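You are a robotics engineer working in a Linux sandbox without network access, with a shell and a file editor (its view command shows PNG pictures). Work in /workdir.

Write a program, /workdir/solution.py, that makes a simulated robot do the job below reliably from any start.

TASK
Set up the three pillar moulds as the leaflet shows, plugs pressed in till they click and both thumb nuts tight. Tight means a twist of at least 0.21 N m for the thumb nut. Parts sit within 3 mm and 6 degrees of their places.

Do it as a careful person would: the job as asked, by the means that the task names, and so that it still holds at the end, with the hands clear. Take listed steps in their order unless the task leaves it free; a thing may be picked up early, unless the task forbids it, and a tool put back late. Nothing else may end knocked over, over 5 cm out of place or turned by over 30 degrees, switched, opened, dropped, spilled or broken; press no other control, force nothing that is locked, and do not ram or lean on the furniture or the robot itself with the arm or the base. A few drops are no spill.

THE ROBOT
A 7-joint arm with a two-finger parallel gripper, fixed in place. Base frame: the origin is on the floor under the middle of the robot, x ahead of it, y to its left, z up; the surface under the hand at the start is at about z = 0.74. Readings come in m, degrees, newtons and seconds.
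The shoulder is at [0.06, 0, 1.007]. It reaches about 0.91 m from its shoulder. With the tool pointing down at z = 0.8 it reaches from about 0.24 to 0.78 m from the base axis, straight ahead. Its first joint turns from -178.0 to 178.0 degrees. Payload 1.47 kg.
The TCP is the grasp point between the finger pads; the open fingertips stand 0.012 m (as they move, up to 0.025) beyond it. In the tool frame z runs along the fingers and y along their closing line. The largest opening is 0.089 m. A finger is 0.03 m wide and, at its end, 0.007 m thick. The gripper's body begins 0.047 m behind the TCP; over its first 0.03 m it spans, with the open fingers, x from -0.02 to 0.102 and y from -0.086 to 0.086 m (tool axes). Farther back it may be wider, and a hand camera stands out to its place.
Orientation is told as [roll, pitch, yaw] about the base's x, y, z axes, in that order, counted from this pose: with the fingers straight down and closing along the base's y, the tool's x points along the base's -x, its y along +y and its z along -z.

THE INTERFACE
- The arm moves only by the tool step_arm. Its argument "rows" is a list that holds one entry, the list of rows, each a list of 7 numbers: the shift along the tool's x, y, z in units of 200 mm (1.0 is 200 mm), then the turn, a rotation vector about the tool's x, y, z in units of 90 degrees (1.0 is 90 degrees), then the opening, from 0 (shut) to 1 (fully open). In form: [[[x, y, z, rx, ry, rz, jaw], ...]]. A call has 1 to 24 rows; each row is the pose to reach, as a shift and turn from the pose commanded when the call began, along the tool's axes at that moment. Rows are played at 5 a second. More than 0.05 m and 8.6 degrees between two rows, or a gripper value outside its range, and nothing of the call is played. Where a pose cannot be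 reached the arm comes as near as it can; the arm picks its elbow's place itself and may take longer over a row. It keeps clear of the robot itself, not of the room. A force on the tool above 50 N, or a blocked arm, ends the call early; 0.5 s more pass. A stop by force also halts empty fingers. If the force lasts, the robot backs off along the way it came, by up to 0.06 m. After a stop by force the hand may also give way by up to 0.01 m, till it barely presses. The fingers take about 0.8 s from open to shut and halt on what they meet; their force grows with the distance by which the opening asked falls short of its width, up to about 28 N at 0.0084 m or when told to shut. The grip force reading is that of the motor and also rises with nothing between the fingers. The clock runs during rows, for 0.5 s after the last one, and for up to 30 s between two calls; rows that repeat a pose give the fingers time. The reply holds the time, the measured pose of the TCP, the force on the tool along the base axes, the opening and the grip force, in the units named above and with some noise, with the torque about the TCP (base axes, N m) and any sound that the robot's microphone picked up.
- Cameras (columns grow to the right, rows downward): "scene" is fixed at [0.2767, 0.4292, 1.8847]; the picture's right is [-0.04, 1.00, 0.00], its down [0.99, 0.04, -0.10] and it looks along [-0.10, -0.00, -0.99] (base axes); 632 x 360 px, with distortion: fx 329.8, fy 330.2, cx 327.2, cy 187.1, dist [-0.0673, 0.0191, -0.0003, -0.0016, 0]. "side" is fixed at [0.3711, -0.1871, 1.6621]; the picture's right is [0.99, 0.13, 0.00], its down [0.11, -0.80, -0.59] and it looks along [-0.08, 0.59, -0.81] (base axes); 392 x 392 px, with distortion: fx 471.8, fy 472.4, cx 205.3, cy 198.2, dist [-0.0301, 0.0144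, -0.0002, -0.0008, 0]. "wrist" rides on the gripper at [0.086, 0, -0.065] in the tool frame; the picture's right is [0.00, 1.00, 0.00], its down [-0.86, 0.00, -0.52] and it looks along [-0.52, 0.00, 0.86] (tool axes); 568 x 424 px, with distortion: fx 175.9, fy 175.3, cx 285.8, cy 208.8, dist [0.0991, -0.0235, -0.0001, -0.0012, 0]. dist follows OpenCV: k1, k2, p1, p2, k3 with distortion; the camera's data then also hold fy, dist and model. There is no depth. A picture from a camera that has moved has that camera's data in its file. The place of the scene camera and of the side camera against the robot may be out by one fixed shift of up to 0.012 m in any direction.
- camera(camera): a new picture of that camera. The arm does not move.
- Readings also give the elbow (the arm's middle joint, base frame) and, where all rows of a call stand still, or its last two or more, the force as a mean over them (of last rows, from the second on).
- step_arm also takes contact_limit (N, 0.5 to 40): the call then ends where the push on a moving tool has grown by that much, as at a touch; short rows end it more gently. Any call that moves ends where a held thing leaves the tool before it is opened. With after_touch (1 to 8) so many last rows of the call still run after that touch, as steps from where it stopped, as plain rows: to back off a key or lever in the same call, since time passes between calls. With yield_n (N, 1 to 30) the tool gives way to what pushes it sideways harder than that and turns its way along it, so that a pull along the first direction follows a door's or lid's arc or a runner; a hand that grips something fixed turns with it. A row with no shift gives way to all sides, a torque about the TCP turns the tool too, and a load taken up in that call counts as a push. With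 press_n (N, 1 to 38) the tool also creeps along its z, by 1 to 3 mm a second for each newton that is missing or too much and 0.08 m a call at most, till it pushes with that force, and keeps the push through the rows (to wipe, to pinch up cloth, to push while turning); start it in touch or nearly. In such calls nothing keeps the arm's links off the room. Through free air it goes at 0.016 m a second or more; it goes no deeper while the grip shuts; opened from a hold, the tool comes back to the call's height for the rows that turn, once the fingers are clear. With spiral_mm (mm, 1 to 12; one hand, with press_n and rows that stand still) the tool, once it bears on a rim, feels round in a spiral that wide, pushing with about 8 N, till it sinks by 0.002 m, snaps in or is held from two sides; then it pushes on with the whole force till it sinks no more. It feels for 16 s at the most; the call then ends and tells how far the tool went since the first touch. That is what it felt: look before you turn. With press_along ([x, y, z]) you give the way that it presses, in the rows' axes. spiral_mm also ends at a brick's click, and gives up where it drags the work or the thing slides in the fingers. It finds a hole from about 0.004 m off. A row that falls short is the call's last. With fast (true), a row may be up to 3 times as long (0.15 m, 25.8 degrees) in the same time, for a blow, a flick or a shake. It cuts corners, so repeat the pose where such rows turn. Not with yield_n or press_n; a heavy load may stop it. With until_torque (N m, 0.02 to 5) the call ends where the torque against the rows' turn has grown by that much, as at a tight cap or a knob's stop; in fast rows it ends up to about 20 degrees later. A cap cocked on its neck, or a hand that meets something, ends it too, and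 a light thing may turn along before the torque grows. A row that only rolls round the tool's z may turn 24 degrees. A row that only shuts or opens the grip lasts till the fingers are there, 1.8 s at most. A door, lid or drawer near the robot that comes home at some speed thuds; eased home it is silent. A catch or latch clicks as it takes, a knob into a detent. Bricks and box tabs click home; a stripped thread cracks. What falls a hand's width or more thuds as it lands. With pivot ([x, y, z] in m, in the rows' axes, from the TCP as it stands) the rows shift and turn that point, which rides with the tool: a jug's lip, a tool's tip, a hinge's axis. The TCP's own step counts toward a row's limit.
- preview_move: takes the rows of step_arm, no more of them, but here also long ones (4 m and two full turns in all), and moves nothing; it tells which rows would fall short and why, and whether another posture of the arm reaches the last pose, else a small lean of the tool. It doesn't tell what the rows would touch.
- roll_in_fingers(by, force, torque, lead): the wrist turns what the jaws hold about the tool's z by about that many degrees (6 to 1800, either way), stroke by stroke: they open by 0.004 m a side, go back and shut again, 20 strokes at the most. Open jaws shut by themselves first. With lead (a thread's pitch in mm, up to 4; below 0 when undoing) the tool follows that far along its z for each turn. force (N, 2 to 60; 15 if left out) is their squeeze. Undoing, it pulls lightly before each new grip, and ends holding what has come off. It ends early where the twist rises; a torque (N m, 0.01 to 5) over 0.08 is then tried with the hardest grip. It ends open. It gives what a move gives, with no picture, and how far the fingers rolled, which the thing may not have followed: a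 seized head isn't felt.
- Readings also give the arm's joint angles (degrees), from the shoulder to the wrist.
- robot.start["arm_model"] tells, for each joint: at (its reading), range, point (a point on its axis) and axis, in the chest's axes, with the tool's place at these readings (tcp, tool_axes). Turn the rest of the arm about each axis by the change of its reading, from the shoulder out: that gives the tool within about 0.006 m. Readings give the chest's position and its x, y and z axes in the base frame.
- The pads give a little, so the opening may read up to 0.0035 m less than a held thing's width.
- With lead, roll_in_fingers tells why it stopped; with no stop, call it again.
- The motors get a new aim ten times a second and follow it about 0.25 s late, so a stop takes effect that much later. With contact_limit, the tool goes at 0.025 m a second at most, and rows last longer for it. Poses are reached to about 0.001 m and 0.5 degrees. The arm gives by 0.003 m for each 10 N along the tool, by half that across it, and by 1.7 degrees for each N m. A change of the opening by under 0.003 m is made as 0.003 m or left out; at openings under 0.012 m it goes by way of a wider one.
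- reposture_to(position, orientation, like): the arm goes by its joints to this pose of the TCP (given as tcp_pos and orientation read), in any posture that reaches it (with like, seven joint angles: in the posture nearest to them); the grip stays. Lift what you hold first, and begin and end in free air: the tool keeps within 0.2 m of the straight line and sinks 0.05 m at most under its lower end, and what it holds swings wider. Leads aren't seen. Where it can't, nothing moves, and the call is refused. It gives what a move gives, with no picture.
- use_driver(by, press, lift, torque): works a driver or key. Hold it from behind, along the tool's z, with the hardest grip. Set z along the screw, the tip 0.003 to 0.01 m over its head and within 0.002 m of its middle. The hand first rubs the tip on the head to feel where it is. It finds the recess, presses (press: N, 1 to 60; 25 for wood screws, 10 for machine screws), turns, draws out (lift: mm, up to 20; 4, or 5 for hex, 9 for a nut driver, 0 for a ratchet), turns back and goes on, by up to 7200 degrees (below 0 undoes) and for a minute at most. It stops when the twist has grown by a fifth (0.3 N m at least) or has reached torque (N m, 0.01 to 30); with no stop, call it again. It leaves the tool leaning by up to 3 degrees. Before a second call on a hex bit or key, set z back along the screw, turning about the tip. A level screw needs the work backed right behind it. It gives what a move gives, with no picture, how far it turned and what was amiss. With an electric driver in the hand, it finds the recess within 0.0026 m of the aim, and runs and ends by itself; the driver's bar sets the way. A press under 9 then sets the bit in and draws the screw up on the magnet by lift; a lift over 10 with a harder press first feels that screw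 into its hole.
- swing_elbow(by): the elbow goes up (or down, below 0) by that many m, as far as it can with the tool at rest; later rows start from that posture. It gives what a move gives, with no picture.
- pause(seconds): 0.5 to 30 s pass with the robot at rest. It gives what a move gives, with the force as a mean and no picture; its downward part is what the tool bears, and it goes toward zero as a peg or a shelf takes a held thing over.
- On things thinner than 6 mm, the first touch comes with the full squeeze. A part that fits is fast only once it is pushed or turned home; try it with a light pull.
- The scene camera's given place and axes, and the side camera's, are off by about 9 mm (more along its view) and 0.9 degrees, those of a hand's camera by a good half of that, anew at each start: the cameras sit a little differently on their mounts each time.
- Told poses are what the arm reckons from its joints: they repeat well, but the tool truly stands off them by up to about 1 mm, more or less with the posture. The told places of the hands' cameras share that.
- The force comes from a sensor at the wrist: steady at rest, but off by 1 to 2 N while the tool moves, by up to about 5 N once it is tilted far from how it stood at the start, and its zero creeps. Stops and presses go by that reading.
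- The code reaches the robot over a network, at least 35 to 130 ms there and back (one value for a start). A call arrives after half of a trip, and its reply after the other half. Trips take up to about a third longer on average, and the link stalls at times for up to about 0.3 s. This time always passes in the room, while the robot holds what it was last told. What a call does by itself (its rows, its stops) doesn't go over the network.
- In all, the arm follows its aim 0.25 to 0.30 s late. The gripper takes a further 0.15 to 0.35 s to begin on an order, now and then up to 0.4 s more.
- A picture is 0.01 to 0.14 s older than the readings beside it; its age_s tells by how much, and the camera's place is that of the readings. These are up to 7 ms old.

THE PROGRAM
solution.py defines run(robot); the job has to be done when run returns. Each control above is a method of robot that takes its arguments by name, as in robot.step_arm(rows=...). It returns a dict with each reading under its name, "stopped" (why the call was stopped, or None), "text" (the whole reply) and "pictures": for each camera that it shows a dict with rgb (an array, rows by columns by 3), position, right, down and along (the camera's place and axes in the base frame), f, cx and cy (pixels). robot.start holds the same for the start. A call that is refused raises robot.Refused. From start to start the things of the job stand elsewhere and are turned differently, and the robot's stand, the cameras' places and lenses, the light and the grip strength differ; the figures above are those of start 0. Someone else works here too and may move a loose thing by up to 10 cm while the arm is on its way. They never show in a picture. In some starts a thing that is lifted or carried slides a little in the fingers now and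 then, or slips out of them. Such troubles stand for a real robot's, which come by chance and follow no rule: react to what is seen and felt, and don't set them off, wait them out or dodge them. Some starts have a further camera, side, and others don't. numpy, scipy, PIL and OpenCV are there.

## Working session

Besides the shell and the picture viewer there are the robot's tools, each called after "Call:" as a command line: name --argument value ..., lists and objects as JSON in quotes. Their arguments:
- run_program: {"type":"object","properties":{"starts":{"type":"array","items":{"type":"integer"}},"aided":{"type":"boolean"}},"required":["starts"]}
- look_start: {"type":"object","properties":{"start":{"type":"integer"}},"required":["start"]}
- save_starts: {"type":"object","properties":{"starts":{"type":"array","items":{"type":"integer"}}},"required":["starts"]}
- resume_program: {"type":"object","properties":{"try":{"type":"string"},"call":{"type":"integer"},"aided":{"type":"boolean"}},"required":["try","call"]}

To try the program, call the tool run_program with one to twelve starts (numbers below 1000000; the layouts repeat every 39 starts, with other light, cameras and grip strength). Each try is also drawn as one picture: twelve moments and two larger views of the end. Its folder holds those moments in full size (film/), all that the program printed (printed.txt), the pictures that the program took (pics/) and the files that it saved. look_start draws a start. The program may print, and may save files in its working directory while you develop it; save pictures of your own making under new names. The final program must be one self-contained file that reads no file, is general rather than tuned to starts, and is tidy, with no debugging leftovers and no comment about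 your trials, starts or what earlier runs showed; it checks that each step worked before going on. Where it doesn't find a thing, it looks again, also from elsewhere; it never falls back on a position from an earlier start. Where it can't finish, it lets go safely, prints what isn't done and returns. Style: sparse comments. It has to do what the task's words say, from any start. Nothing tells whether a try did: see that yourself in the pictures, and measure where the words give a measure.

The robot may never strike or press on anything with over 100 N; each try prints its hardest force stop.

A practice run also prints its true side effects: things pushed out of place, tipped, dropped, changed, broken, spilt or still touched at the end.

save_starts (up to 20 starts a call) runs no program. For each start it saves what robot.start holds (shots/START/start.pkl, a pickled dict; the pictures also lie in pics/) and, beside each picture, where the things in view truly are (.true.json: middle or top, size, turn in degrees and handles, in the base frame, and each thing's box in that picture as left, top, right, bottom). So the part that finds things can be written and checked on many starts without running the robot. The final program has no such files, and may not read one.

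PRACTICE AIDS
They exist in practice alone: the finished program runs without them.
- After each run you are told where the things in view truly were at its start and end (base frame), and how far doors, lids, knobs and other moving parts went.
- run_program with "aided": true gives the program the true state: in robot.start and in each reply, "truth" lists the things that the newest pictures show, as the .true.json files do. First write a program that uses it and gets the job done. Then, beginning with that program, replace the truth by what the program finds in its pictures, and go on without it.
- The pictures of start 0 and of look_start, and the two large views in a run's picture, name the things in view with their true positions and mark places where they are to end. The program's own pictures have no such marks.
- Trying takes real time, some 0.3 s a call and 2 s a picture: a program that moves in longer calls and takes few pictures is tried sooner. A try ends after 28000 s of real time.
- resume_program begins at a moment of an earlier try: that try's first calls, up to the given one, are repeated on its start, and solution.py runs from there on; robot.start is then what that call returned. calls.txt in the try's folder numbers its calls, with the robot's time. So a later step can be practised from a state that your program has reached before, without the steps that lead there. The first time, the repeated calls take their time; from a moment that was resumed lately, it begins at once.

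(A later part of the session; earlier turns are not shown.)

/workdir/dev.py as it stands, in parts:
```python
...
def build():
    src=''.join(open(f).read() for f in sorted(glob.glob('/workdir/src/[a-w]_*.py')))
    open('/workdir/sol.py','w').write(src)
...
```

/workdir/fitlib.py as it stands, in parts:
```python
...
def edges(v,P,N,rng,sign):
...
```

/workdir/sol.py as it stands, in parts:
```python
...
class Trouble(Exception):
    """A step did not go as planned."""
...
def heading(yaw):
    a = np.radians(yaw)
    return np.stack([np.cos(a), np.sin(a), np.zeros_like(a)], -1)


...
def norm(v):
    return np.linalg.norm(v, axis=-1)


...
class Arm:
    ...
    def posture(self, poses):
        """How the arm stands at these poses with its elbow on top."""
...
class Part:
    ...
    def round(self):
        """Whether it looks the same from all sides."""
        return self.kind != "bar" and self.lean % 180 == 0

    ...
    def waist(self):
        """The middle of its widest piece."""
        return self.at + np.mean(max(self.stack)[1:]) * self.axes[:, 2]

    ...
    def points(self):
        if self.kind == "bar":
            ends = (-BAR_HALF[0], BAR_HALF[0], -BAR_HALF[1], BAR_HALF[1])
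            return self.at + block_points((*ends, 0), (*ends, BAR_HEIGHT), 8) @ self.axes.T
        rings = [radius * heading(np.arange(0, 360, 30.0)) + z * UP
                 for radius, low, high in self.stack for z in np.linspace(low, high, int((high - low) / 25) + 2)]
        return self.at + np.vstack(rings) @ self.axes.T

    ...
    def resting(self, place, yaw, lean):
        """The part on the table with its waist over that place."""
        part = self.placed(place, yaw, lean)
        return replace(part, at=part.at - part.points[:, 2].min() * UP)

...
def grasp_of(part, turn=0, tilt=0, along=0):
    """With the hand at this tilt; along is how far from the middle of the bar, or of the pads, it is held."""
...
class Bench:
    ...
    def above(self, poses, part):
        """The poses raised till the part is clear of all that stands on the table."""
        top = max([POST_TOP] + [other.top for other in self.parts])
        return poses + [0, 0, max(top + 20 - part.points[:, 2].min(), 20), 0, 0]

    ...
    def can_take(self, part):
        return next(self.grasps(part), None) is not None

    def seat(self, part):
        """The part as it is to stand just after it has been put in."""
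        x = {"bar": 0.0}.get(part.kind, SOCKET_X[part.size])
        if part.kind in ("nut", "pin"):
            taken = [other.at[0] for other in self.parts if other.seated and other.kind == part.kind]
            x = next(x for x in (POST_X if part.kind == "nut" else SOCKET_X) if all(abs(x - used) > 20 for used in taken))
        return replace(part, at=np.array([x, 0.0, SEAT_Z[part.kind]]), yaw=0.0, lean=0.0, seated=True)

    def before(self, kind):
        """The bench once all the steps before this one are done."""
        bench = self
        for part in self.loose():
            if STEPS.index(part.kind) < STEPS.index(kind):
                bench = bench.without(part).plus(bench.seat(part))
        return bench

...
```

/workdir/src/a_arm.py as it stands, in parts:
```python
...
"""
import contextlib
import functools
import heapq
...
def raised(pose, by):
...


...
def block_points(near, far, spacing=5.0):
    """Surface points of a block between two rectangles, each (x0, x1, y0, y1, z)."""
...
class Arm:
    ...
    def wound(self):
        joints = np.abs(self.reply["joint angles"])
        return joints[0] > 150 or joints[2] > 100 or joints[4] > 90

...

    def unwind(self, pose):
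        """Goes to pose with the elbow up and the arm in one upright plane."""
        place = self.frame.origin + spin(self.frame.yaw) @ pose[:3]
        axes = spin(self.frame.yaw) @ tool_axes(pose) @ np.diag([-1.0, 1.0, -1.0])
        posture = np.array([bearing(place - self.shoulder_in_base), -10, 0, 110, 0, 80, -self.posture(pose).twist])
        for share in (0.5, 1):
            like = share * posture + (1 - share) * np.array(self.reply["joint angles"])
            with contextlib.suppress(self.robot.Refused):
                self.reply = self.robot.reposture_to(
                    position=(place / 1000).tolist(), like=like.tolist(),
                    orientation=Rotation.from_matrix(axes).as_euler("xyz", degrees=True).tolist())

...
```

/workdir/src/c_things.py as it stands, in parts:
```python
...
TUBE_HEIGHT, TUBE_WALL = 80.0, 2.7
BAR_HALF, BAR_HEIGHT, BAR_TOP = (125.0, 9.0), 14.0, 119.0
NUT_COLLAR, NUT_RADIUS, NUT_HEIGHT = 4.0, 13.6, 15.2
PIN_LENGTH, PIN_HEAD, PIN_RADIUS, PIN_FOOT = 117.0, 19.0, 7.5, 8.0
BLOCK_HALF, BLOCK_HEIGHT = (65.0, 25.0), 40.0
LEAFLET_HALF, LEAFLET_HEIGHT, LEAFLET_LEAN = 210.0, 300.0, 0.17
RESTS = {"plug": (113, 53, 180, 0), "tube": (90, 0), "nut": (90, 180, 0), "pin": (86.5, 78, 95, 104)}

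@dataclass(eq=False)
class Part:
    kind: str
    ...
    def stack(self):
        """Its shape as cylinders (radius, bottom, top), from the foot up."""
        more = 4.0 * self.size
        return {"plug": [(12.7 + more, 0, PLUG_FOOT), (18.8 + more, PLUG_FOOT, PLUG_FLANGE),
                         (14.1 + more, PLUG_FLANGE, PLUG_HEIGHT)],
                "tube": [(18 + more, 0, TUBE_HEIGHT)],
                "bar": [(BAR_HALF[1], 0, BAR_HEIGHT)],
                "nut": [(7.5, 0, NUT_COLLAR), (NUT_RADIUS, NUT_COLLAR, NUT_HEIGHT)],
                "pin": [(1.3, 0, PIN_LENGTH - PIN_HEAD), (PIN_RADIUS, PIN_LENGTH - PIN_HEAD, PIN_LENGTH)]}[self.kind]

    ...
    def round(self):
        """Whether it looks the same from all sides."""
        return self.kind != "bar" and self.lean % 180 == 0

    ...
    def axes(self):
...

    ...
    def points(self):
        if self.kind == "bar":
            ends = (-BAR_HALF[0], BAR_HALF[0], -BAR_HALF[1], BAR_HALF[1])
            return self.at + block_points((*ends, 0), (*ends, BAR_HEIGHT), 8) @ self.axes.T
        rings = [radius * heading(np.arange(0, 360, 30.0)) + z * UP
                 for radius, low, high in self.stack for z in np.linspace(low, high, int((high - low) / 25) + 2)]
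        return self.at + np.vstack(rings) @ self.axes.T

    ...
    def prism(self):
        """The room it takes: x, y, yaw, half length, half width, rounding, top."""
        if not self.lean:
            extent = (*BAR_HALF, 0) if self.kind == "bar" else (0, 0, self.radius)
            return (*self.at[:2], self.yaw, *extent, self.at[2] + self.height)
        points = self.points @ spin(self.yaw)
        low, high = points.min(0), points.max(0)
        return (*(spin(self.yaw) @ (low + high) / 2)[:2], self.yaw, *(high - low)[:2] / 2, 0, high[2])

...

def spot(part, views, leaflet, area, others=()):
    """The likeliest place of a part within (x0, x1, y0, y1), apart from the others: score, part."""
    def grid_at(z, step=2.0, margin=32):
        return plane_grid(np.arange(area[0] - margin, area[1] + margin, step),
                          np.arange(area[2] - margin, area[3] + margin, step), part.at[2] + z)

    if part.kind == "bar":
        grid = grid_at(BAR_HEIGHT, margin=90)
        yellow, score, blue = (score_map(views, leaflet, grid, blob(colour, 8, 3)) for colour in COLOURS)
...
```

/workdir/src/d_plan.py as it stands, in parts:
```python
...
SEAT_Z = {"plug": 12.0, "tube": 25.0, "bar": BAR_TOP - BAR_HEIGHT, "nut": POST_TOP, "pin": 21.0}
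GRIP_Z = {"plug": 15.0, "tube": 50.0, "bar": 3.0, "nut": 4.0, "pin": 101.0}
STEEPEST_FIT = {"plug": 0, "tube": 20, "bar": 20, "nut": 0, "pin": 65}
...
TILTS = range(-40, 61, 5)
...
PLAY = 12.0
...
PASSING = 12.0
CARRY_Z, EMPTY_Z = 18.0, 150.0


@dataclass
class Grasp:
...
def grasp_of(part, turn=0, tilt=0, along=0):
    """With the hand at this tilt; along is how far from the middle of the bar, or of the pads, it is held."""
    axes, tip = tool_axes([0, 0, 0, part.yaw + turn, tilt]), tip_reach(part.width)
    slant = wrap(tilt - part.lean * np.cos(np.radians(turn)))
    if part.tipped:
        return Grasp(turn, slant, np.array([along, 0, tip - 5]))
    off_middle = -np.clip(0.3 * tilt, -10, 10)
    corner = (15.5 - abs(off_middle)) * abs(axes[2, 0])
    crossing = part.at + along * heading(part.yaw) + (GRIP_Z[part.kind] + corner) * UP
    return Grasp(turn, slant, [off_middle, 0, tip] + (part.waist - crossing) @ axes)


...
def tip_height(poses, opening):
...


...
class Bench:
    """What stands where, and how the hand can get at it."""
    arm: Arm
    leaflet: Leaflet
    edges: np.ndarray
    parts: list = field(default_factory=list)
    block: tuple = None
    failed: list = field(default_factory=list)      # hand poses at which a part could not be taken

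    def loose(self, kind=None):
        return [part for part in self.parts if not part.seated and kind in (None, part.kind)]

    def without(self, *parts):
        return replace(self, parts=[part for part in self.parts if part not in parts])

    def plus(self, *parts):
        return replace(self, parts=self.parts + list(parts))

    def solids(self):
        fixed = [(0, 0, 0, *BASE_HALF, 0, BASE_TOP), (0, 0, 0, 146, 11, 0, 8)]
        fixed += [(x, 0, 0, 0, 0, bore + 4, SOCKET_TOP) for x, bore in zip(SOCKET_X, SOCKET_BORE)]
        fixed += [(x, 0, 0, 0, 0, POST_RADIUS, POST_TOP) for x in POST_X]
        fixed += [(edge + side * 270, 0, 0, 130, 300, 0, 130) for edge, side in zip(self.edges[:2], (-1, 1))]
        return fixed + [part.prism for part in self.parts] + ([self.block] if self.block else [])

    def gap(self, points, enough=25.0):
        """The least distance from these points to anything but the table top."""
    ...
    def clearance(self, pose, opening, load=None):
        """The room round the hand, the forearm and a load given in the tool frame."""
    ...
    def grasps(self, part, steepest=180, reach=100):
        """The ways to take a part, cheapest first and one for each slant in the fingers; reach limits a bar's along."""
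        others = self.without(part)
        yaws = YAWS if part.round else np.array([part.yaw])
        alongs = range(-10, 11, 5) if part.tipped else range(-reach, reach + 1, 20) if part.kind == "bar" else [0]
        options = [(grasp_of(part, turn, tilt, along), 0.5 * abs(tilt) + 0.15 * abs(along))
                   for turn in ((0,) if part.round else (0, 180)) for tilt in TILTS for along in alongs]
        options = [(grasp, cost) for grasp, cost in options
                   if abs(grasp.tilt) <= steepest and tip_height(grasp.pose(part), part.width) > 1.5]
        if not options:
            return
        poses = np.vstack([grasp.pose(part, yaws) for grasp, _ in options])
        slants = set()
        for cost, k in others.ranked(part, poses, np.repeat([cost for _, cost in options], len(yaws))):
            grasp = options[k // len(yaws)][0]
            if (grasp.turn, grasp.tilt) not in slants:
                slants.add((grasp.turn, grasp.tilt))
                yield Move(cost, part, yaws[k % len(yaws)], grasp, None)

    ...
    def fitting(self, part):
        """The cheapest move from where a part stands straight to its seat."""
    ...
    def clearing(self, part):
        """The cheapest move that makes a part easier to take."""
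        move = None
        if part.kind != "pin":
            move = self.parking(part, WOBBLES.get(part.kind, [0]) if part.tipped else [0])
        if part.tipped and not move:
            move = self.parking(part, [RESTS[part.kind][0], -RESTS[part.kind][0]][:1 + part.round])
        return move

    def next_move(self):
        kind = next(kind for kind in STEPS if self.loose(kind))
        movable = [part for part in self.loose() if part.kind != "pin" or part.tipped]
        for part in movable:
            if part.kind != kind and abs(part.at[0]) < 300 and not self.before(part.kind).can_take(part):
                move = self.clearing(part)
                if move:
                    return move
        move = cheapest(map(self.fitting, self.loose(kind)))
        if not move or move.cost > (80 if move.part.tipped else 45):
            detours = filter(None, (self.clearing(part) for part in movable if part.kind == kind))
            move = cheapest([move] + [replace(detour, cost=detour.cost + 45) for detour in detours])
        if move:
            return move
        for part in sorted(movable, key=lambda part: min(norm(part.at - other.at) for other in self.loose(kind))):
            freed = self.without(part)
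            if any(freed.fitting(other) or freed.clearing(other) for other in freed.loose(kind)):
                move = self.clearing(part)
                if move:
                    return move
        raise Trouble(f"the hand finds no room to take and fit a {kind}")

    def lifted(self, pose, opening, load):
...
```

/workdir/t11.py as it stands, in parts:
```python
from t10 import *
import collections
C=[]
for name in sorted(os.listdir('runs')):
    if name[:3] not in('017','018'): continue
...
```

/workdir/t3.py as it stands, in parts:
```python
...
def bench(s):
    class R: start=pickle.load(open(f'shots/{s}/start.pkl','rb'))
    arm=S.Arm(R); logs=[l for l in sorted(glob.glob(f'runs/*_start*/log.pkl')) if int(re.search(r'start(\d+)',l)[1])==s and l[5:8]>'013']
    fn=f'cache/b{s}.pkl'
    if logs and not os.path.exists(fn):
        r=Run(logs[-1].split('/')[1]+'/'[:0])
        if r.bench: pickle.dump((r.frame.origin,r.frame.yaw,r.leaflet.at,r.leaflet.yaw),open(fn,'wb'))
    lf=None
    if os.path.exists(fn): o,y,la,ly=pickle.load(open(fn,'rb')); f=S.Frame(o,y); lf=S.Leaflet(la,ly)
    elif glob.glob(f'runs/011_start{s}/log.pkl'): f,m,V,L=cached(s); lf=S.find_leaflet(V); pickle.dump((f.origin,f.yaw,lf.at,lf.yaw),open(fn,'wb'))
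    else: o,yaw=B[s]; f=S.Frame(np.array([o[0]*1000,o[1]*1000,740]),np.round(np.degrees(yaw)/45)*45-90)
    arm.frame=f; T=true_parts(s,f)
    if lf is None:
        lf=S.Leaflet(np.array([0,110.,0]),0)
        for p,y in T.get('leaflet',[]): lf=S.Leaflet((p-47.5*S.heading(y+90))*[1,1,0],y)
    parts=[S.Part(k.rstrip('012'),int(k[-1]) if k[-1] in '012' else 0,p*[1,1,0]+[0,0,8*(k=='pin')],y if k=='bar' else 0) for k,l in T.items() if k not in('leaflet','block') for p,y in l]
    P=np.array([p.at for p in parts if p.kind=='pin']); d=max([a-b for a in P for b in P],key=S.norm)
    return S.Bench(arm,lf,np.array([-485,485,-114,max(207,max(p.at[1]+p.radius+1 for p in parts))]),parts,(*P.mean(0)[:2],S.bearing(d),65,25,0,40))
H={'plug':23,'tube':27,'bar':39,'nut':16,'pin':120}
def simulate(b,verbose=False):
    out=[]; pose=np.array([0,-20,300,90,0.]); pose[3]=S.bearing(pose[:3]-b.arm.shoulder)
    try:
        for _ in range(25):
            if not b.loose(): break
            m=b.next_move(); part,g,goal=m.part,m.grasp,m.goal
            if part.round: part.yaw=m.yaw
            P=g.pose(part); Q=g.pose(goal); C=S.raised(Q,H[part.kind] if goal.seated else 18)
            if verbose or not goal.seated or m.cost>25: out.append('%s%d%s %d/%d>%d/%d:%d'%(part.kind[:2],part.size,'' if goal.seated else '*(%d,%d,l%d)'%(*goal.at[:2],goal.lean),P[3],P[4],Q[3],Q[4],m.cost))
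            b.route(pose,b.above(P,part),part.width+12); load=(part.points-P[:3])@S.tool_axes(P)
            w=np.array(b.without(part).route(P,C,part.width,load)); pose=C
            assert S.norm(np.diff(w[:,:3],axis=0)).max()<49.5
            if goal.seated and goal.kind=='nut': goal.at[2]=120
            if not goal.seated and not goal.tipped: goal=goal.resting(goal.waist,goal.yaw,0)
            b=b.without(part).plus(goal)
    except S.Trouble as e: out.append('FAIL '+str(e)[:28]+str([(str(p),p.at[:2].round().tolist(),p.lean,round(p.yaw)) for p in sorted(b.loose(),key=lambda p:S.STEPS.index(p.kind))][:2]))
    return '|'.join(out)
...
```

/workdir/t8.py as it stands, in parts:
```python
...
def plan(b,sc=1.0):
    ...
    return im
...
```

```bash
cd /workdir && cat > /tmp/ed1.py <<'EOF'
def edit(fn, *pairs):
    s = open(fn).read()
    for a, b in pairs:
        assert s.count(a) == 1, (fn, s.count(a), a)
        s = s.replace(a, b)
    open(fn, 'w').write(s)
EOF
cp /tmp/ed1.py ed.py
cat > /tmp/e1.py <<'EOF'
import sys; sys.path.insert(0, '/workdir')
from ed import edit
edit('src/a_arm.py',
 ("import contextlib\n", "import collections\nimport contextlib\n"),
 ("joints[0] > 150 or joints[2] > 100 or joints[4] > 90", "joints[0] > 150 or joints[2] > 75 or joints[4] > 100"),
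 ("    def unwind(self, pose):\n", '''    def lift_elbow(self):
        if abs(self.reply["joint angles"][2]) > 20:
            with contextlib.suppress(self.robot.Refused):
                self.reply = self.robot.swing_elbow(by=0.2)

    def unwind(self, pose):
'''))
edit('src/c_things.py',
 ("BAR_HALF, BAR_HEIGHT, BAR_TOP = (125.0, 9.0), 14.0, 119.0\n", "BAR_HEIGHT, BAR_TOP = 14.0, 119.0\n"),
 ("BLOCK_HALF, BLOCK_HEIGHT = (65.0, 25.0), 40.0\n", 'BLOCK_HEIGHT = 40.0\nBOXES = {"bar": (125.0, 9.0), "block": (65.0, 25.0)}      # half length, half width\n'),
 ('''                "bar": [(BAR_HALF[1], 0, BAR_HEIGHT)],\n''', '''                "bar": [(BOXES["bar"][1], 0, BAR_HEIGHT)],\n                "block": [(BOXES["block"][1], 0, BLOCK_HEIGHT)],\n'''),
 ('return self.kind != "bar" and self.lean % 180 == 0', 'return self.kind not in BOXES and self.lean % 180 == 0'),
 ('''        if self.kind == "bar":
            ends = (-BAR_HALF[0], BAR_HALF[0], -BAR_HALF[1], BAR_HALF[1])
            return self.at + block_points((*ends, 0), (*ends, BAR_HEIGHT), 8) @ self.axes.T
''', '''        if self.kind in BOXES:
            ends = np.outer(BOXES[self.kind], [-1, 1]).ravel()
            return self.at + block_points((*ends, 0), (*ends, self.height), 8) @ self.axes.T
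'''),
 ('extent = (*BAR_HALF, 0) if self.kind == "bar" else (0, 0, self.radius)', 'extent = (*BOXES[self.kind], 0) if self.kind in BOXES else (0, 0, self.radius)'),
 ('''def spot(part, views, leaflet, area, others=()):''', '''def around(part, reach):
    return np.add.outer(part.at[:2], [-reach, reach]).ravel()


def spot(part, views, leaflet, area, others=()):'''))
edit('src/d_plan.py',
 ('"nut": 4.0, "pin": 101.0}', '"nut": 4.0, "pin": 101.0, "block": 18.0}'),
 ("    block: tuple = None\n", ""),
 (" + ([self.block] if self.block else [])", ""),
 ('if part.kind == "bar" else [0]\n', 'if part.kind in BOXES else [0]\n'),
 ('''@dataclass
class Bench:''', '''def hovering(pose, part):
    """The pose raised till the fingertips are just over the part."""
    return raised(pose, part.top + 25 - tip_height(pose, part.width))


@dataclass
class Bench:'''))
EOF
python3 /tmp/e1.py
sed -i 's/    return S.Bench(arm,lf,np.array(\[-485,485,-114,max(207,max(p.at\[1\]+p.radius+1 for p in parts))\]),parts,(\*P.mean(0)\[:2\],S.bearing(d),65,25,0,40))/    return S.Bench(arm,lf,np.array([-485,485,-114,max(207,max(p.at[1]+p.radius+1 for p in parts))]),parts+[S.Part("block",0,P.mean(0)*[1,1,0],S.bearing(d),seated=True)])/' t3.py
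timeout 500 python3 t12.py; cat t10.py
```

```text
pin 100 [306. -62.  17.] off 22 upright score 0.41 0.5s
medium tube 90 [-271.   24.   22.] off 6 upright score 0.26 5.0s
wide tube 90 [-191.   21.   25.] off 1 upright score 0.24 4.2s
pin 103 [332. -83.  20.] off 49 upright score 0.31 0.4s
yellow plug 180 [-390.   41.   12.] off 4 upright score 0.95 0.5s
red plug 180 [-348.   48.   12.] off 7 upright score 0.96 0.5s
blue plug 114 [-203.   88.   25.] off 3 upright score 0.69 0.5s
nut 180 [429. 102.   7.] off 1 upright score 0.90 0.5s
slim tube 90 [-384.  115.   18.] off 14 upright score 0.21 4.2s
pin 87 [390.  36.   5.] off 50 upright score 0.39 0.4s
medium tube 90 [-204.    6.   22.] off 4 upright score 0.22 4.2s
nut 180 [419. 106.   7.] off 1 upright score 0.89 0.5s
nut 180 [318. -49.   7.] off 1 upright score 0.90 0.5s
from dev import *
def cases():
    for name in ('019_start14','019_start18'):
        R=Run(name)
        for blk in open(f'runs/{name}/trace.txt').read().split('CLOSE')[1:]:
            head=blk.split('\n')[0]; c=np.array(re.search(r'\[(.*?)\]',head)[1].split(),float); V=[R.view(int(n)) for n in re.findall(r'#(\d+) cam',blk)]
            if c[2]<0: continue
            t=min([t for v in V for t in v.truth],key=lambda t:S.norm(t[1]-c)); kind=t[0].split()[-1]; w=t[2]['size'][0]*1000
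            yield R,V,kind,int(round((w-{'plug':38,'tube':36}.get(kind,w))/8)),t[1],t[2]['tilt']
if __name__=='__main__':
  ims=[]
  for R,V,kind,size,c,tilt in cases():
    p=S.Part(kind,size); out=[]; t=time.time(); best=(0,None)
    for lean in S.RESTS[kind]:
        fits=[]
        for yaw in (range(0,360,15 if kind=='pin' else 30) if lean%180 else [0]):
            q=p.resting(c,yaw,lean)
            if kind=='pin': q=p.resting(c-49*S.heading(yaw),yaw,lean)
            fits.append(S.measure(q,V,reaches=(8,5,3,2)))
        sh,q=max(fits,key=lambda f:f[0]); sh2,q2=S.measure(q,V,np.eye(3),(5,3,2),True)
        out.append('%d: %.2f free %.2f (lean %.0f dz %.1f e%.1f)'%(lean,sh,sh2,q2.lean,q2.points[:,2].min(),S.norm(q2.at+q2.axes[:,2]*q2.height/2-c)))
        if sh2>best[0]: best=(sh2,q2)
    print(kind,size,tilt,len(V),'|'.join(out),'%.0fs'%(time.time()-t)); v=V[len(V)//2]
    ims.append(cv2.resize(crop(v,c,[best[1].outline(v)],half=60 if kind in('pin','tube') else 30,sc=2 if kind in('pin','tube') else 4),(240,240)))
  while len(ims)%5: ims.append(ims[0]*0)
  cv2.imwrite('o.png',np.vstack([np.hstack(ims[i:i+5]) for i in range(0,len(ims),5)]))
```

```bash
cd /workdir && cat > /tmp/e2.py <<'EOF'
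import sys; sys.path.insert(0, '/workdir')
from ed import edit
edit('src/d_plan.py',
 ("CARRY_Z, EMPTY_Z = 18.0, 150.0\n", "CARRY_Z, EMPTY_Z = 18.0, 150.0\nBLOCK_SLIDE = 35.0\n"),
 ("    def next_move(self):\n", '''    def riders(self):
        """The pin block and the pins that stand in it."""
        return [part for part in self.parts if part.kind == "block" or part in self.loose("pin") and not part.tipped]

    def block_aside(self, kind):
        """A short slide of the pin block that frees a part of this kind."""
        block = next((part for part in self.parts if part.kind == "block"), None)
        if block is None or self.block_moved:
            return None
        rest = self.without(*self.riders())
        for shift in BLOCK_SLIDE * heading(np.array([-90, -45, -135, 0, 180, 90])):
            then = rest.plus(*(replace(part, at=part.at + shift) for part in self.riders()))
            goal = replace(block, at=block.at + shift)
            x, y, _ = goal.points.T
            if rest.gap(goal.points) < 5 or y.min() < self.edges[2] + 5 or abs(x).max() > self.edges[1] - 5:
                continue
            if any(then.fitting(part) or then.clearing(part) for part in then.loose(kind)):
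                for move in self.grasps(block, reach=60):
                    pose = move.grasp.pose(goal)
                    if rest.clearance(pose, block.width + PLAY) > 4 and self.arm.posture(pose).leeway > 4:
                        return replace(move, goal=goal)
        return None

    def next_move(self):
'''),
 ('''        raise Trouble(f"the hand finds no room to take and fit a {kind}")\n''', "        return self.block_aside(kind)\n"),
 ("could not be taken\n", "could not be taken\n    block_moved: bool = False\n"))
edit('t3.py',
 ("m=b.next_move(); part,g,goal", "m=b.next_move()\n            if not m: raise S.Trouble('no room')\n            if m.part.kind=='block':\n                out.append('BLOCK %s %s'%((m.goal.at-m.part.at).round(),m.grasp.pose(m.part).round())); sh=m.goal.at-m.part.at\n                for p in b.riders(): p.at=p.at+sh\n                b.block_moved=True; continue\n            part,g,goal"))
EOF
python3 /tmp/e2.py && timeout 500 python3 t3.py 17 4 29 35
```

```text
17 nu0*(300,-59,l0) 65/40>135/40:74|FAIL no room[('nut', [275.0, 140.0], 0.0, 0), ('pin', [198.0, 40.0], 0.0, 0)] 21s
4 pl1*(-425,1,l0) 130/5>135/5:47|pl0*(-225,1,l0) -120/-10>150/-10:67|ba0*(300,-59,l0) 3/0>0/0:54|nu0*(425,-39,l0) -65/-15>45/-15:53|nu0*(425,-39,l0) 30/-10>45/-10:81 35s
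29 nu0*(200,1,l0) -105/-5>135/-5:25|tu2 130/20>10/20:25 20s
35 pl2*(375,1,l0) 130/30>-180/30:63|pl0*(400,1,l0) 105/40>165/40:74|nu0*(400,1,l0) -55/-25>120/-25:72 29s
```

```bash
cd /workdir && cat > t13.py <<'EOF'
from t3 import *
from t8 import plan
b=bench(17); cv2.imwrite('o.png',plan(b,1.0)); print(b.arm.shoulder,b.leaflet)
b=b.before('nut'); n=min(b.loose('nut'),key=lambda p:-p.at[1]); o=[p for p in b.loose('nut') if p is not n][0]; b=b.without(o).plus(b.seat(o))
block=b.riders()[-1]; print([ (str(p),p.at,p.yaw) for p in b.riders()])
print([(m.grasp.pose(block).round(),m.cost) for m in b.grasps(block,reach=60)])
rest=b.without(*b.riders())
for d in (-90,-45,-135,0,180,90):
  for L in (35,45):
    sh=L*S.heading(d); then=rest.plus(*(S.replace(p,at=p.at+sh) for p in b.riders())); goal=S.replace(block,at=block.at+sh)
    print(d,L,rest.gap(goal.points),then.can_take(n),bool(then.fitting(n)),bool(then.clearing(n)))
print(rest.can_take(n),[(m.grasp.pose(n,m.yaw).round(),m.cost) for m in rest.grasps(n)][:3])
EOF
python3 t13.py
```

```text
[-150.75 -524.97  267.  ] Leaflet(at=array([ -1., 113.,   0.]), yaw=0)
[('pin', array([197.95,  39.93,   8.  ]), 0), ('pin', array([236.96,  42.83,   8.  ]), 0), ('pin', array([276.97,  46.72,   8.  ]), 0), ('block', array([237.29,  43.16,   0.  ]), np.float64(-175.08578010822595))]
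[]
-90 35 25.0 True False True
-90 45 25.0 True False True
-45 35 25.0 False False False
-45 45 25.0 True False True
-135 35 2.088761022260826 True False True
-135 45 -4.98230678960465 True False True
0 35 25.0 False False False
0 45 25.0 False False False
180 35 1.681682458968945 False False False
180 45 -1.5506145119516646 True False True
90 35 12.053781858004182 False False False
90 45 2.195223391306007 False False False
True [(array([276., 134.,  33., 100.,  35.]), np.float64(24.738463791174645)), (array([276., 134.,  33., -80., -35.]), np.float64(25.038890626124548)), (array([276., 135.,  33., 100.,  30.]), np.float64(26.428251929870154))]
```

View /workdir/o.png

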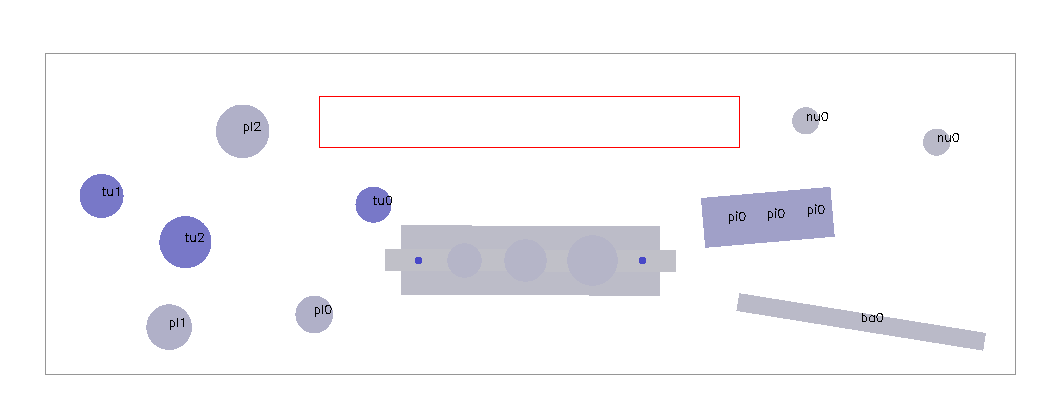

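```bash
cd /workdir && cat > t13.py <<'EOF'
from t3 import *
b=bench(17)
n=min(b.loose('nut'),key=lambda p:-p.at[1]); o=b.without(n)
res=[]
for tilt in range(-60,76,3):
  g=S.grasp_of(n,0,tilt); P=g.pose(n,S.YAWS); L=b.arm.posture(P).leeway; L2=b.arm.posture(b.above(P,n)).leeway
  for p,l,l2 in zip(P,L,L2):
    if l>-5: res.append((o.clearance(p,n.width+12),l,l2,p[3],p[4]))
res=np.array(res); res=res[np.argsort(-np.minimum(res[:,0],res[:,1]))]; print(res[:12])
for pin in b.loose('pin'):
    print(pin.at,[(m.grasp.pose(n,m.yaw).round(),m.cost) for m in b.without(pin).grasps(n)][:2])
EOF
python3 t13.py
```

```text
[[ -3.44   6.96  -1.25 -80.   -27.  ]
 [ -3.92  23.63  16.8  -95.   -27.  ]
 [ -3.93  24.43  26.43 -95.   -30.  ]
 [ -4.1   -2.81 -15.01  85.    18.  ]
 [ -4.24  25.52  20.55 -90.   -30.  ]
 [ -4.56  18.71  11.46 -90.   -27.  ]
 [ -4.56   0.42  -9.57 -80.   -24.  ]
 [ -4.73   0.23  -8.58 105.    27.  ]
 [ -4.86  22.94  21.04 -80.   -36.  ]
 [ -4.92  13.14   5.42 -85.   -27.  ]
 [ -4.95   0.23  -8.58 -75.   -27.  ]
 [ -4.98   5.56  -1.41 105.    30.  ]]
[197.95  39.93   8.  ] []
[236.96  42.83   8.  ] []
[276.97  46.72   8.  ] [(array([278., 132.,  33., 110.,  40.]), np.float64(45.5341351287291)), (array([279., 130.,  33., 110.,  45.]), np.float64(58.98583962458788))]
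```

```bash
cd /workdir && cat > /tmp/e3.py <<'EOF'
import sys, re; sys.path.insert(0, '/workdir')
from ed import edit
s = open('src/d_plan.py').read()
a, b = s.index("    def riders(self):"), s.index("    def next_move(self):")
open('src/d_plan.py', 'w').write(s[:a] + s[b:])
edit('src/d_plan.py',
 ("BLOCK_SLIDE = 35.0\n", ""), ("    block_moved: bool = False\n", ""),
 (', "block": 18.0}', "}"),
 ('if part.kind in BOXES else [0]\n', 'if part.kind == "bar" else [0]\n'),
 ("        return self.block_aside(kind)\n", '''        raise Trouble(f"the hand finds no room to take and fit a {kind}")\n'''),
 ("        if part.tipped and not move:\n", '''        if not move and (part.tipped or part.kind == "pin"):\n'''),
 ("for part in sorted(movable, key=lambda part: min(norm(part.at - other.at) for other in self.loose(kind))):",
  "for part in sorted(self.loose(), key=lambda part: (part not in movable, min(norm(part.at - other.at) for other in self.loose(kind)))):"))
s = open('t3.py').read()
a, b = s.index("            if not m: raise"), s.index("            part,g,goal")
open('t3.py', 'w').write(s[:a] + s[b:])
EOF
python3 /tmp/e3.py && timeout 550 python3 t3.py 17
```

```text
17 nu0*(300,-59,l0) 65/40>135/40:74|FAIL the hand finds no room to ta[('nut', [275.0, 140.0], 0.0, 0), ('pin', [198.0, 40.0], 0.0, 0)] 34s
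```

```bash
cd /workdir && cat > t13.py <<'EOF'
from t3 import *
b=bench(17); b=b.before('nut'); n=min(b.loose('nut'),key=lambda p:-p.at[1]); o=[p for p in b.loose('nut') if p is not n][0]; b=b.without(o).plus(b.seat(o))
pin=b.loose('pin')[2]; f=b.without(pin)
print('fit',f.fitting(n),'clear',f.clearing(n))
print([(m.grasp.pose(pin,m.yaw).round(),round(m.cost)) for m in b.grasps(pin)])
print(b.clearing(pin))
then=f.before('pin')
for x,y in ((350,0),(300,-40),(-250,0),(-300,-30)):
  for yaw in range(-180,180,45):
    p=pin.resting(np.array([x,y,0.]),yaw,86.5); m=then.plus(p).fitting(p); print(x,y,yaw,m and (round(m.cost),m.grasp.pose(p).round(),m.grasp.pose(m.goal).round()),[(round(m.grasp.pose(p)[4]),round(m.cost)) for m in then.plus(p).grasps(p,65)][:3])
EOF
python3 t13.py
```

```text
fit None clear Move(cost=np.float64(45.5341351287291), part=Part(kind='nut', size=0, at=array([275.21, 139.73,   0.  ]), yaw=0, lean=0.0, seated=False), yaw=np.float64(110.0), grasp=Grasp(turn=0, tilt=np.float64(40.0), offset=array([-8.67,  0.  , 23.33])), goal=Part(kind='nut', size=0, at=array([-250.,    1.,    0.]), yaw=np.float64(-15.0), lean=0, seated=False))
[(array([274.,  45., 138.,  30.,  20.]), 10), (array([275.,  45., 137.,  35.,  15.]), 12), (array([ 274.,   46.,  138., -165.,  -20.]), 13), (array([274.,  45., 138.,  25.,  25.]), 13), (array([ 273.,   46.,  138., -165.,  -25.]), 14), (array([273.,  44., 138.,  30.,  30.]), 17), (array([ 273.,   45.,  138., -155.,  -30.]), 18), (array([ 275.,   46.,  137., -165.,  -15.]), 18), (array([271.,  47., 138.,  -5.,  35.]), 23), (array([271.,  47., 138., 175., -35.]), 23), (array([ 269.,   47.,  138., -180.,  -40.]), 28), (array([269.,  47., 138.,   0.,  40.]), 28), (array([266.,  46., 138.,   5.,  45.]), 34), (array([283.,  36., 137.,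 120.,  50.]), 39), (array([284.,  34., 136., 120.,  55.]), 42), (array([287.,  33., 135., 125.,  60.]), 45)]
None
350 0 -180 None []
350 0 -135 None []
350 0 -90 None []
350 0 -45 None []
350 0 0 None []
350 0 45 None []
350 0 90 None []
350 0 135 None []
300 -40 -180 None []
300 -40 -135 None []
300 -40 -90 None []
300 -40 -45 None []
300 -40 0 None []
300 -40 45 None []
300 -40 90 None []
300 -40 135 None []
-250 0 -180 None []
-250 0 -135 None []
-250 0 -90 None []
-250 0 -45 None []
-250 0 0 None []
-250 0 45 None []
-250 0 90 None []
-250 0 135 None []
-300 -30 -180 None []
-300 -30 -135 None []
-300 -30 -90 None []
-300 -30 -45 None []
-300 -30 0 None []
-300 -30 45 None []
-300 -30 90 None []
-300 -30 135 None []
```

```bash
cd /workdir && cat > /tmp/e4.py <<'EOF'
import sys, re; sys.path.insert(0, '/workdir')
from ed import edit
edit('src/d_plan.py',
 ("along is how far from the middle of the bar, or of the pads, it is held.", "along is how far from its middle the bar is held."),
 ('''        return Grasp(turn, slant, np.array([along, 0, tip - 5]))
''', '''        depth, rise = min(part.waist[2] - 2, 9), abs(axes[2, 0])
        inside = min(depth / (2 * rise + 1e-6), 15.5)
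        return Grasp(turn, slant, np.array([np.sign(tilt) * (inside - 15.5), 0, tip - (depth - inside * rise) / -axes[2, 2]]))
'''),
 ('range(-10, 11, 5) if part.tipped else range(-reach', 'range(-reach'),
 ('''        options = [(grasp_of(part, turn, tilt, along), 0.5 * abs(tilt) + 0.15 * abs(along))
                   for turn in ((0,) if part.round else (0, 180)) for tilt in TILTS for along in alongs]
        options = [(grasp, cost) for grasp, cost in options
                   if abs(grasp.tilt) <= steepest and tip_height(grasp.pose(part), part.width) > 1.5]
''', '''        options = [(grasp_of(part, turn, tilt, along), 0.5 * abs(tilt) + 0.15 * abs(along))
                   for turn in ((0,) if part.round else (0, 180)) for tilt in TILTS for along in alongs]
        options = [(grasp, cost) for grasp, cost in options if abs(grasp.tilt) <= steepest]
'''))
EOF
python3 /tmp/e4.py && timeout 550 python3 t13.py | cut -c1-220 | tail -34
```

```text
[(array([274.,  45., 138.,  30.,  20.]), 10), (array([275.,  45., 137.,  35.,  15.]), 12), (array([ 274.,   46.,  138., -165.,  -20.]), 13), (array([274.,  45., 138.,  25.,  25.]), 13), (array([ 273.,   46.,  138., -165.
Move(cost=np.float64(17.831480932889676), part=Part(kind='pin', size=0, at=array([276.97,  46.72,   8.  ]), yaw=0, lean=0.0, seated=False), yaw=np.float64(-155.0), grasp=Grasp(turn=0, tilt=np.float64(-30.0), offset=array
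350 0 -180 None []
350 0 -135 None []
350 0 -90 None []
350 0 -45 None []
350 0 0 None [(25, 15), (-25, 27), (30, 29)]
350 0 45 None [(25, 19)]
350 0 90 (55, array([350.,  -8.,  30.,  90.,  50.]), array([-46.,   7., 138.,  20., -36.])) [(25, 15), (-25, 15), (30, 20)]
350 0 135 None []
300 -40 -180 None []
300 -40 -135 None []
300 -40 -90 None []
300 -40 -45 None []
300 -40 0 (67, array([295., -40.,  31., 180., -40.]), array([-44.,   6., 135., 195.,  46.])) [(25, 17), (-25, 17), (-30, 23)]
300 -40 45 None [(35, 30)]
300 -40 90 (58, array([300., -49.,  29.,  90.,  55.]), array([-48.,   9., 139.,  25., -32.])) [(25, 17), (-25, 17), (30, 23)]
300 -40 135 (46, array([306., -46.,  30., 135.,  50.]), array([-46.,   7., 138.,  20., -36.])) [(-25, 14), (25, 15), (-30, 18)]
-250 0 -180 None [(25, 18), (30, 25)]
-250 0 -135 None [(-25, 13), (25, 16)]
-250 0 -90 None [(-25, 36)]
-250 0 -45 (57, array([-254.,    4.,   31.,  135.,  -40.]), array([-44.,   6., 135., 195.,  46.])) [(-25, 13), (-30, 15), (-35, 18)]
-250 0 0 (45, array([-259.,    0.,   29.,    0.,   55.]), array([-48.,   9., 139.,  25., -32.])) [(-25, 14), (25, 15), (-30, 18)]
-250 0 45 (58, array([-256.,   -6.,   30.,   45.,   50.]), array([-46.,   7., 138.,  20., -36.])) [(-25, 21), (25, 21), (-30, 26)]
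-250 0 90 None [(25, 24), (-25, 34)]
-250 0 135 None [(25, 31), (-25, 31), (-30, 37)]
-300 -30 -180 (61, array([-295.,  -30.,   31.,    0.,  -40.]), array([-44.,   6., 135., 195.,  46.])) [(-25, 18), (25, 19), (-30, 23)]
-300 -30 -135 None [(-25, 13), (-30, 16), (25, 16)]
-300 -30 -90 (59, array([-300.,  -25.,   31.,   90.,  -40.]), array([-44.,   6., 135., 195.,  46.])) [(-25, 13), (-30, 15), (-35, 18)]
-300 -30 -45 (53, array([-304.,  -26.,   31.,  135.,  -40.]), array([-44.,   6., 135., 195.,  46.])) [(-25, 13), (-30, 15), (-35, 18)]
-300 -30 0 (45, array([-309.,  -30.,   29.,    0.,   55.]), array([-48.,   9., 139.,  25., -32.])) [(-25, 14), (25, 15), (-30, 17)]
-300 -30 45 (57, array([-306.,  -36.,   30.,   45.,   50.]), array([-46.,   7., 138.,  20., -36.])) [(-25, 20), (25, 21), (-30, 25)]
-300 -30 90 None [(25, 25), (-25, 30)]
-300 -30 135 None [(25, 33), (-25, 33), (-30, 40)]
```

```bash
cd /workdir && cat t11.py && timeout 500 python3 t11.py | tail -30; timeout 300 python3 t3.py 17
```

```text
from t10 import *
import collections
C=[]
for name in sorted(os.listdir('runs')):
    if name[:3] not in('017','018'): continue
    R=Run(name); L=open(f'runs/{name}/trace.txt').read().split('\n'); k=0
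    for i,l in enumerate(L):
        m=re.search(r'> sight (?:(\w+) )?(nut|plug|tube)\[(.*)\]',l)
        if m and ('TROUBLE' not in L[i+4] or m[2]=='tube'):
            at=np.array(re.search(r'\[(.*)\]',L[i+2])[1].split(),float); n=int(re.search(r'#(\d+)',L[i+1])[1]); v=R.view(n)
            p=S.Part(m[2],{'yellow':0,'red':1,'blue':2,'slim':0,'medium':1,'wide':2,None:0}[m[1]],at[:3])
            if v.position[2]<p.height+135: C.append((name,p,v))
P=[c for c in C if c[1].kind=='plug'][::3]
for f in ((2.2,14),(2.2,15),(2.2,16),(2.2,17),(1.8,16),(2.6,16)):
    S.FUNNEL=f; print(f,np.mean([S.measure(p,[v])[0] for _,p,v in P]).round(3),end=' ')
S.FUNNEL=(2.2,16); print()
for kind in('plug','nut'):
    A=np.array([(S.measure(p,[v])[0],S.measure(p.resting(p.at,0,180),[v])[0]) for _,p,v in C if p.kind==kind]); d=A[:,0]-A[:,1]
    print(kind,len(A),'up',np.percentile(A[:,0],[0,5,50]),'diff',np.sort(d)[:8],np.median(d),[c[0] for c in C if c[1].kind==kind][d.argmin()])
for u in (0,1):
    S.UNION=u; E=[]
    for _,p,v in C:
        if p.kind=='tube':
            t=[t for t in v.truth if S.norm((t[1]-p.at)[:2])<5]
            if t: sh,q=S.measure(p,[v]); E.append((sh,S.norm((q.at-t[0][1])[:2])))
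    E=np.array(E); print('union',u,len(E),'share',np.percentile(E[:,0],[0,10,50]),'err',np.percentile(E[:,1],[50,90,100]))
(2.2, 14) 0.939 (2.2, 15) 0.939 (2.2, 16) 0.939 (2.2, 17) 0.939 (1.8, 16) 0.939 (2.6, 16) 0.939 
plug 68 up [0.64 0.78 1.  ] diff [-0.22 -0.12 -0.1  -0.1  -0.07 -0.06 -0.05 -0.04] 0.1301998090561921 017_start1
nut 36 up [0.73 0.94 0.98] diff [-0.2   0.21  0.24  0.25  0.25  0.26  0.26  0.26] 0.27272727272727276 017_start11
union 0 67 share [0.38 0.51 0.7 ] err [0.8  1.39 2.41]
union 1 67 share [0.38 0.51 0.7 ] err [0.8  1.39 2.41]
17 nu0*(300,-59,l0) 65/40>135/40:74|pi0*(372,104,l86) -155/-30>105/56:17|nu0*(-250,1,l0) 110/40>-15/40:90|pi0 105/55>135/-31:61 35s
```

```bash
cd /workdir && grep -h "sit right" runs/01[5-8]*/printed.txt | head -20; python3 - <<'EOF'
import re,glob,numpy as np,collections
D=collections.defaultdict(list)
for f in glob.glob('runs/01[78]*/trace.txt'):
    L=open(f).read().split('\n')
    for i,l in enumerate(L):
        m=re.search(r'> let_go (?:\w+ )?(\w+)(\*?)\[(.*)\]',l)
        if m:
            for k in L[i+1:i+8]:
                n=re.search(r'= measure \(([\d.]+) .*\[(.*)\]',k)
                if n:
                    a,b=np.array(m[3].split(),float),np.array(n[2].split(),float); D[m[1]+m[2]].append((float(n[1]),b[2]-a[2],np.linalg.norm((b-a)[:2]))); break
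for k,v in D.items():
    v=np.array(v); print(k,len(v),'share',np.sort(v[:,0])[:5],np.median(v[:,0]),'dz',np.percentile(v[:,1],[0,5,50,95,100]).round(1),'dxy',np.percentile(v[:,2],[50,100]).round(1))
EOF
```

```text
plug* 62 share [0.54 0.57 0.57 0.59 0.6 ] 0.95 dz [-1.  -0.4  0.3  0.9  1.4] dxy [0.2 0.8]
tube* 60 share [0.6  0.62 0.67 0.81 0.92] 1.0 dz [-3.2 -0.7  0.1  1.2  3. ] dxy [0.2 1.3]
bar* 19 share [0.57 0.64 0.65 0.66 0.66] 0.72 dz [-0.4 -0.   0.7  2.1  2.1] dxy [0.3 1.6]
nut* 29 share [0.58 0.85 0.88 0.89 0.9 ] 0.97 dz [0.3 0.4 0.9 1.4 1.4] dxy [0.2 1.1]
pin* 37 share [0.61 0.65 0.65 0.67 0.67] 0.78 dz [-3.9 -3.8 -2.4 -0.8 -0.2] dxy [0.2 1.3]
plug 11 share [0.91 0.95 0.97 1.   1.  ] 1.0 dz [-4.6 -3.6 -0.9  0.5  0.7] dxy [0.5 1.3]
tube 2 share [0.69 0.92] 0.8049999999999999 dz [0.7 0.8 1.4 1.9 2. ] dxy [1.1 1.2]
nut 8 share [0.8  0.97 1.   1.   1.  ] 1.0 dz [-1.2 -1.2 -0.6  0.3  0.4] dxy [0.2 0.9]
```

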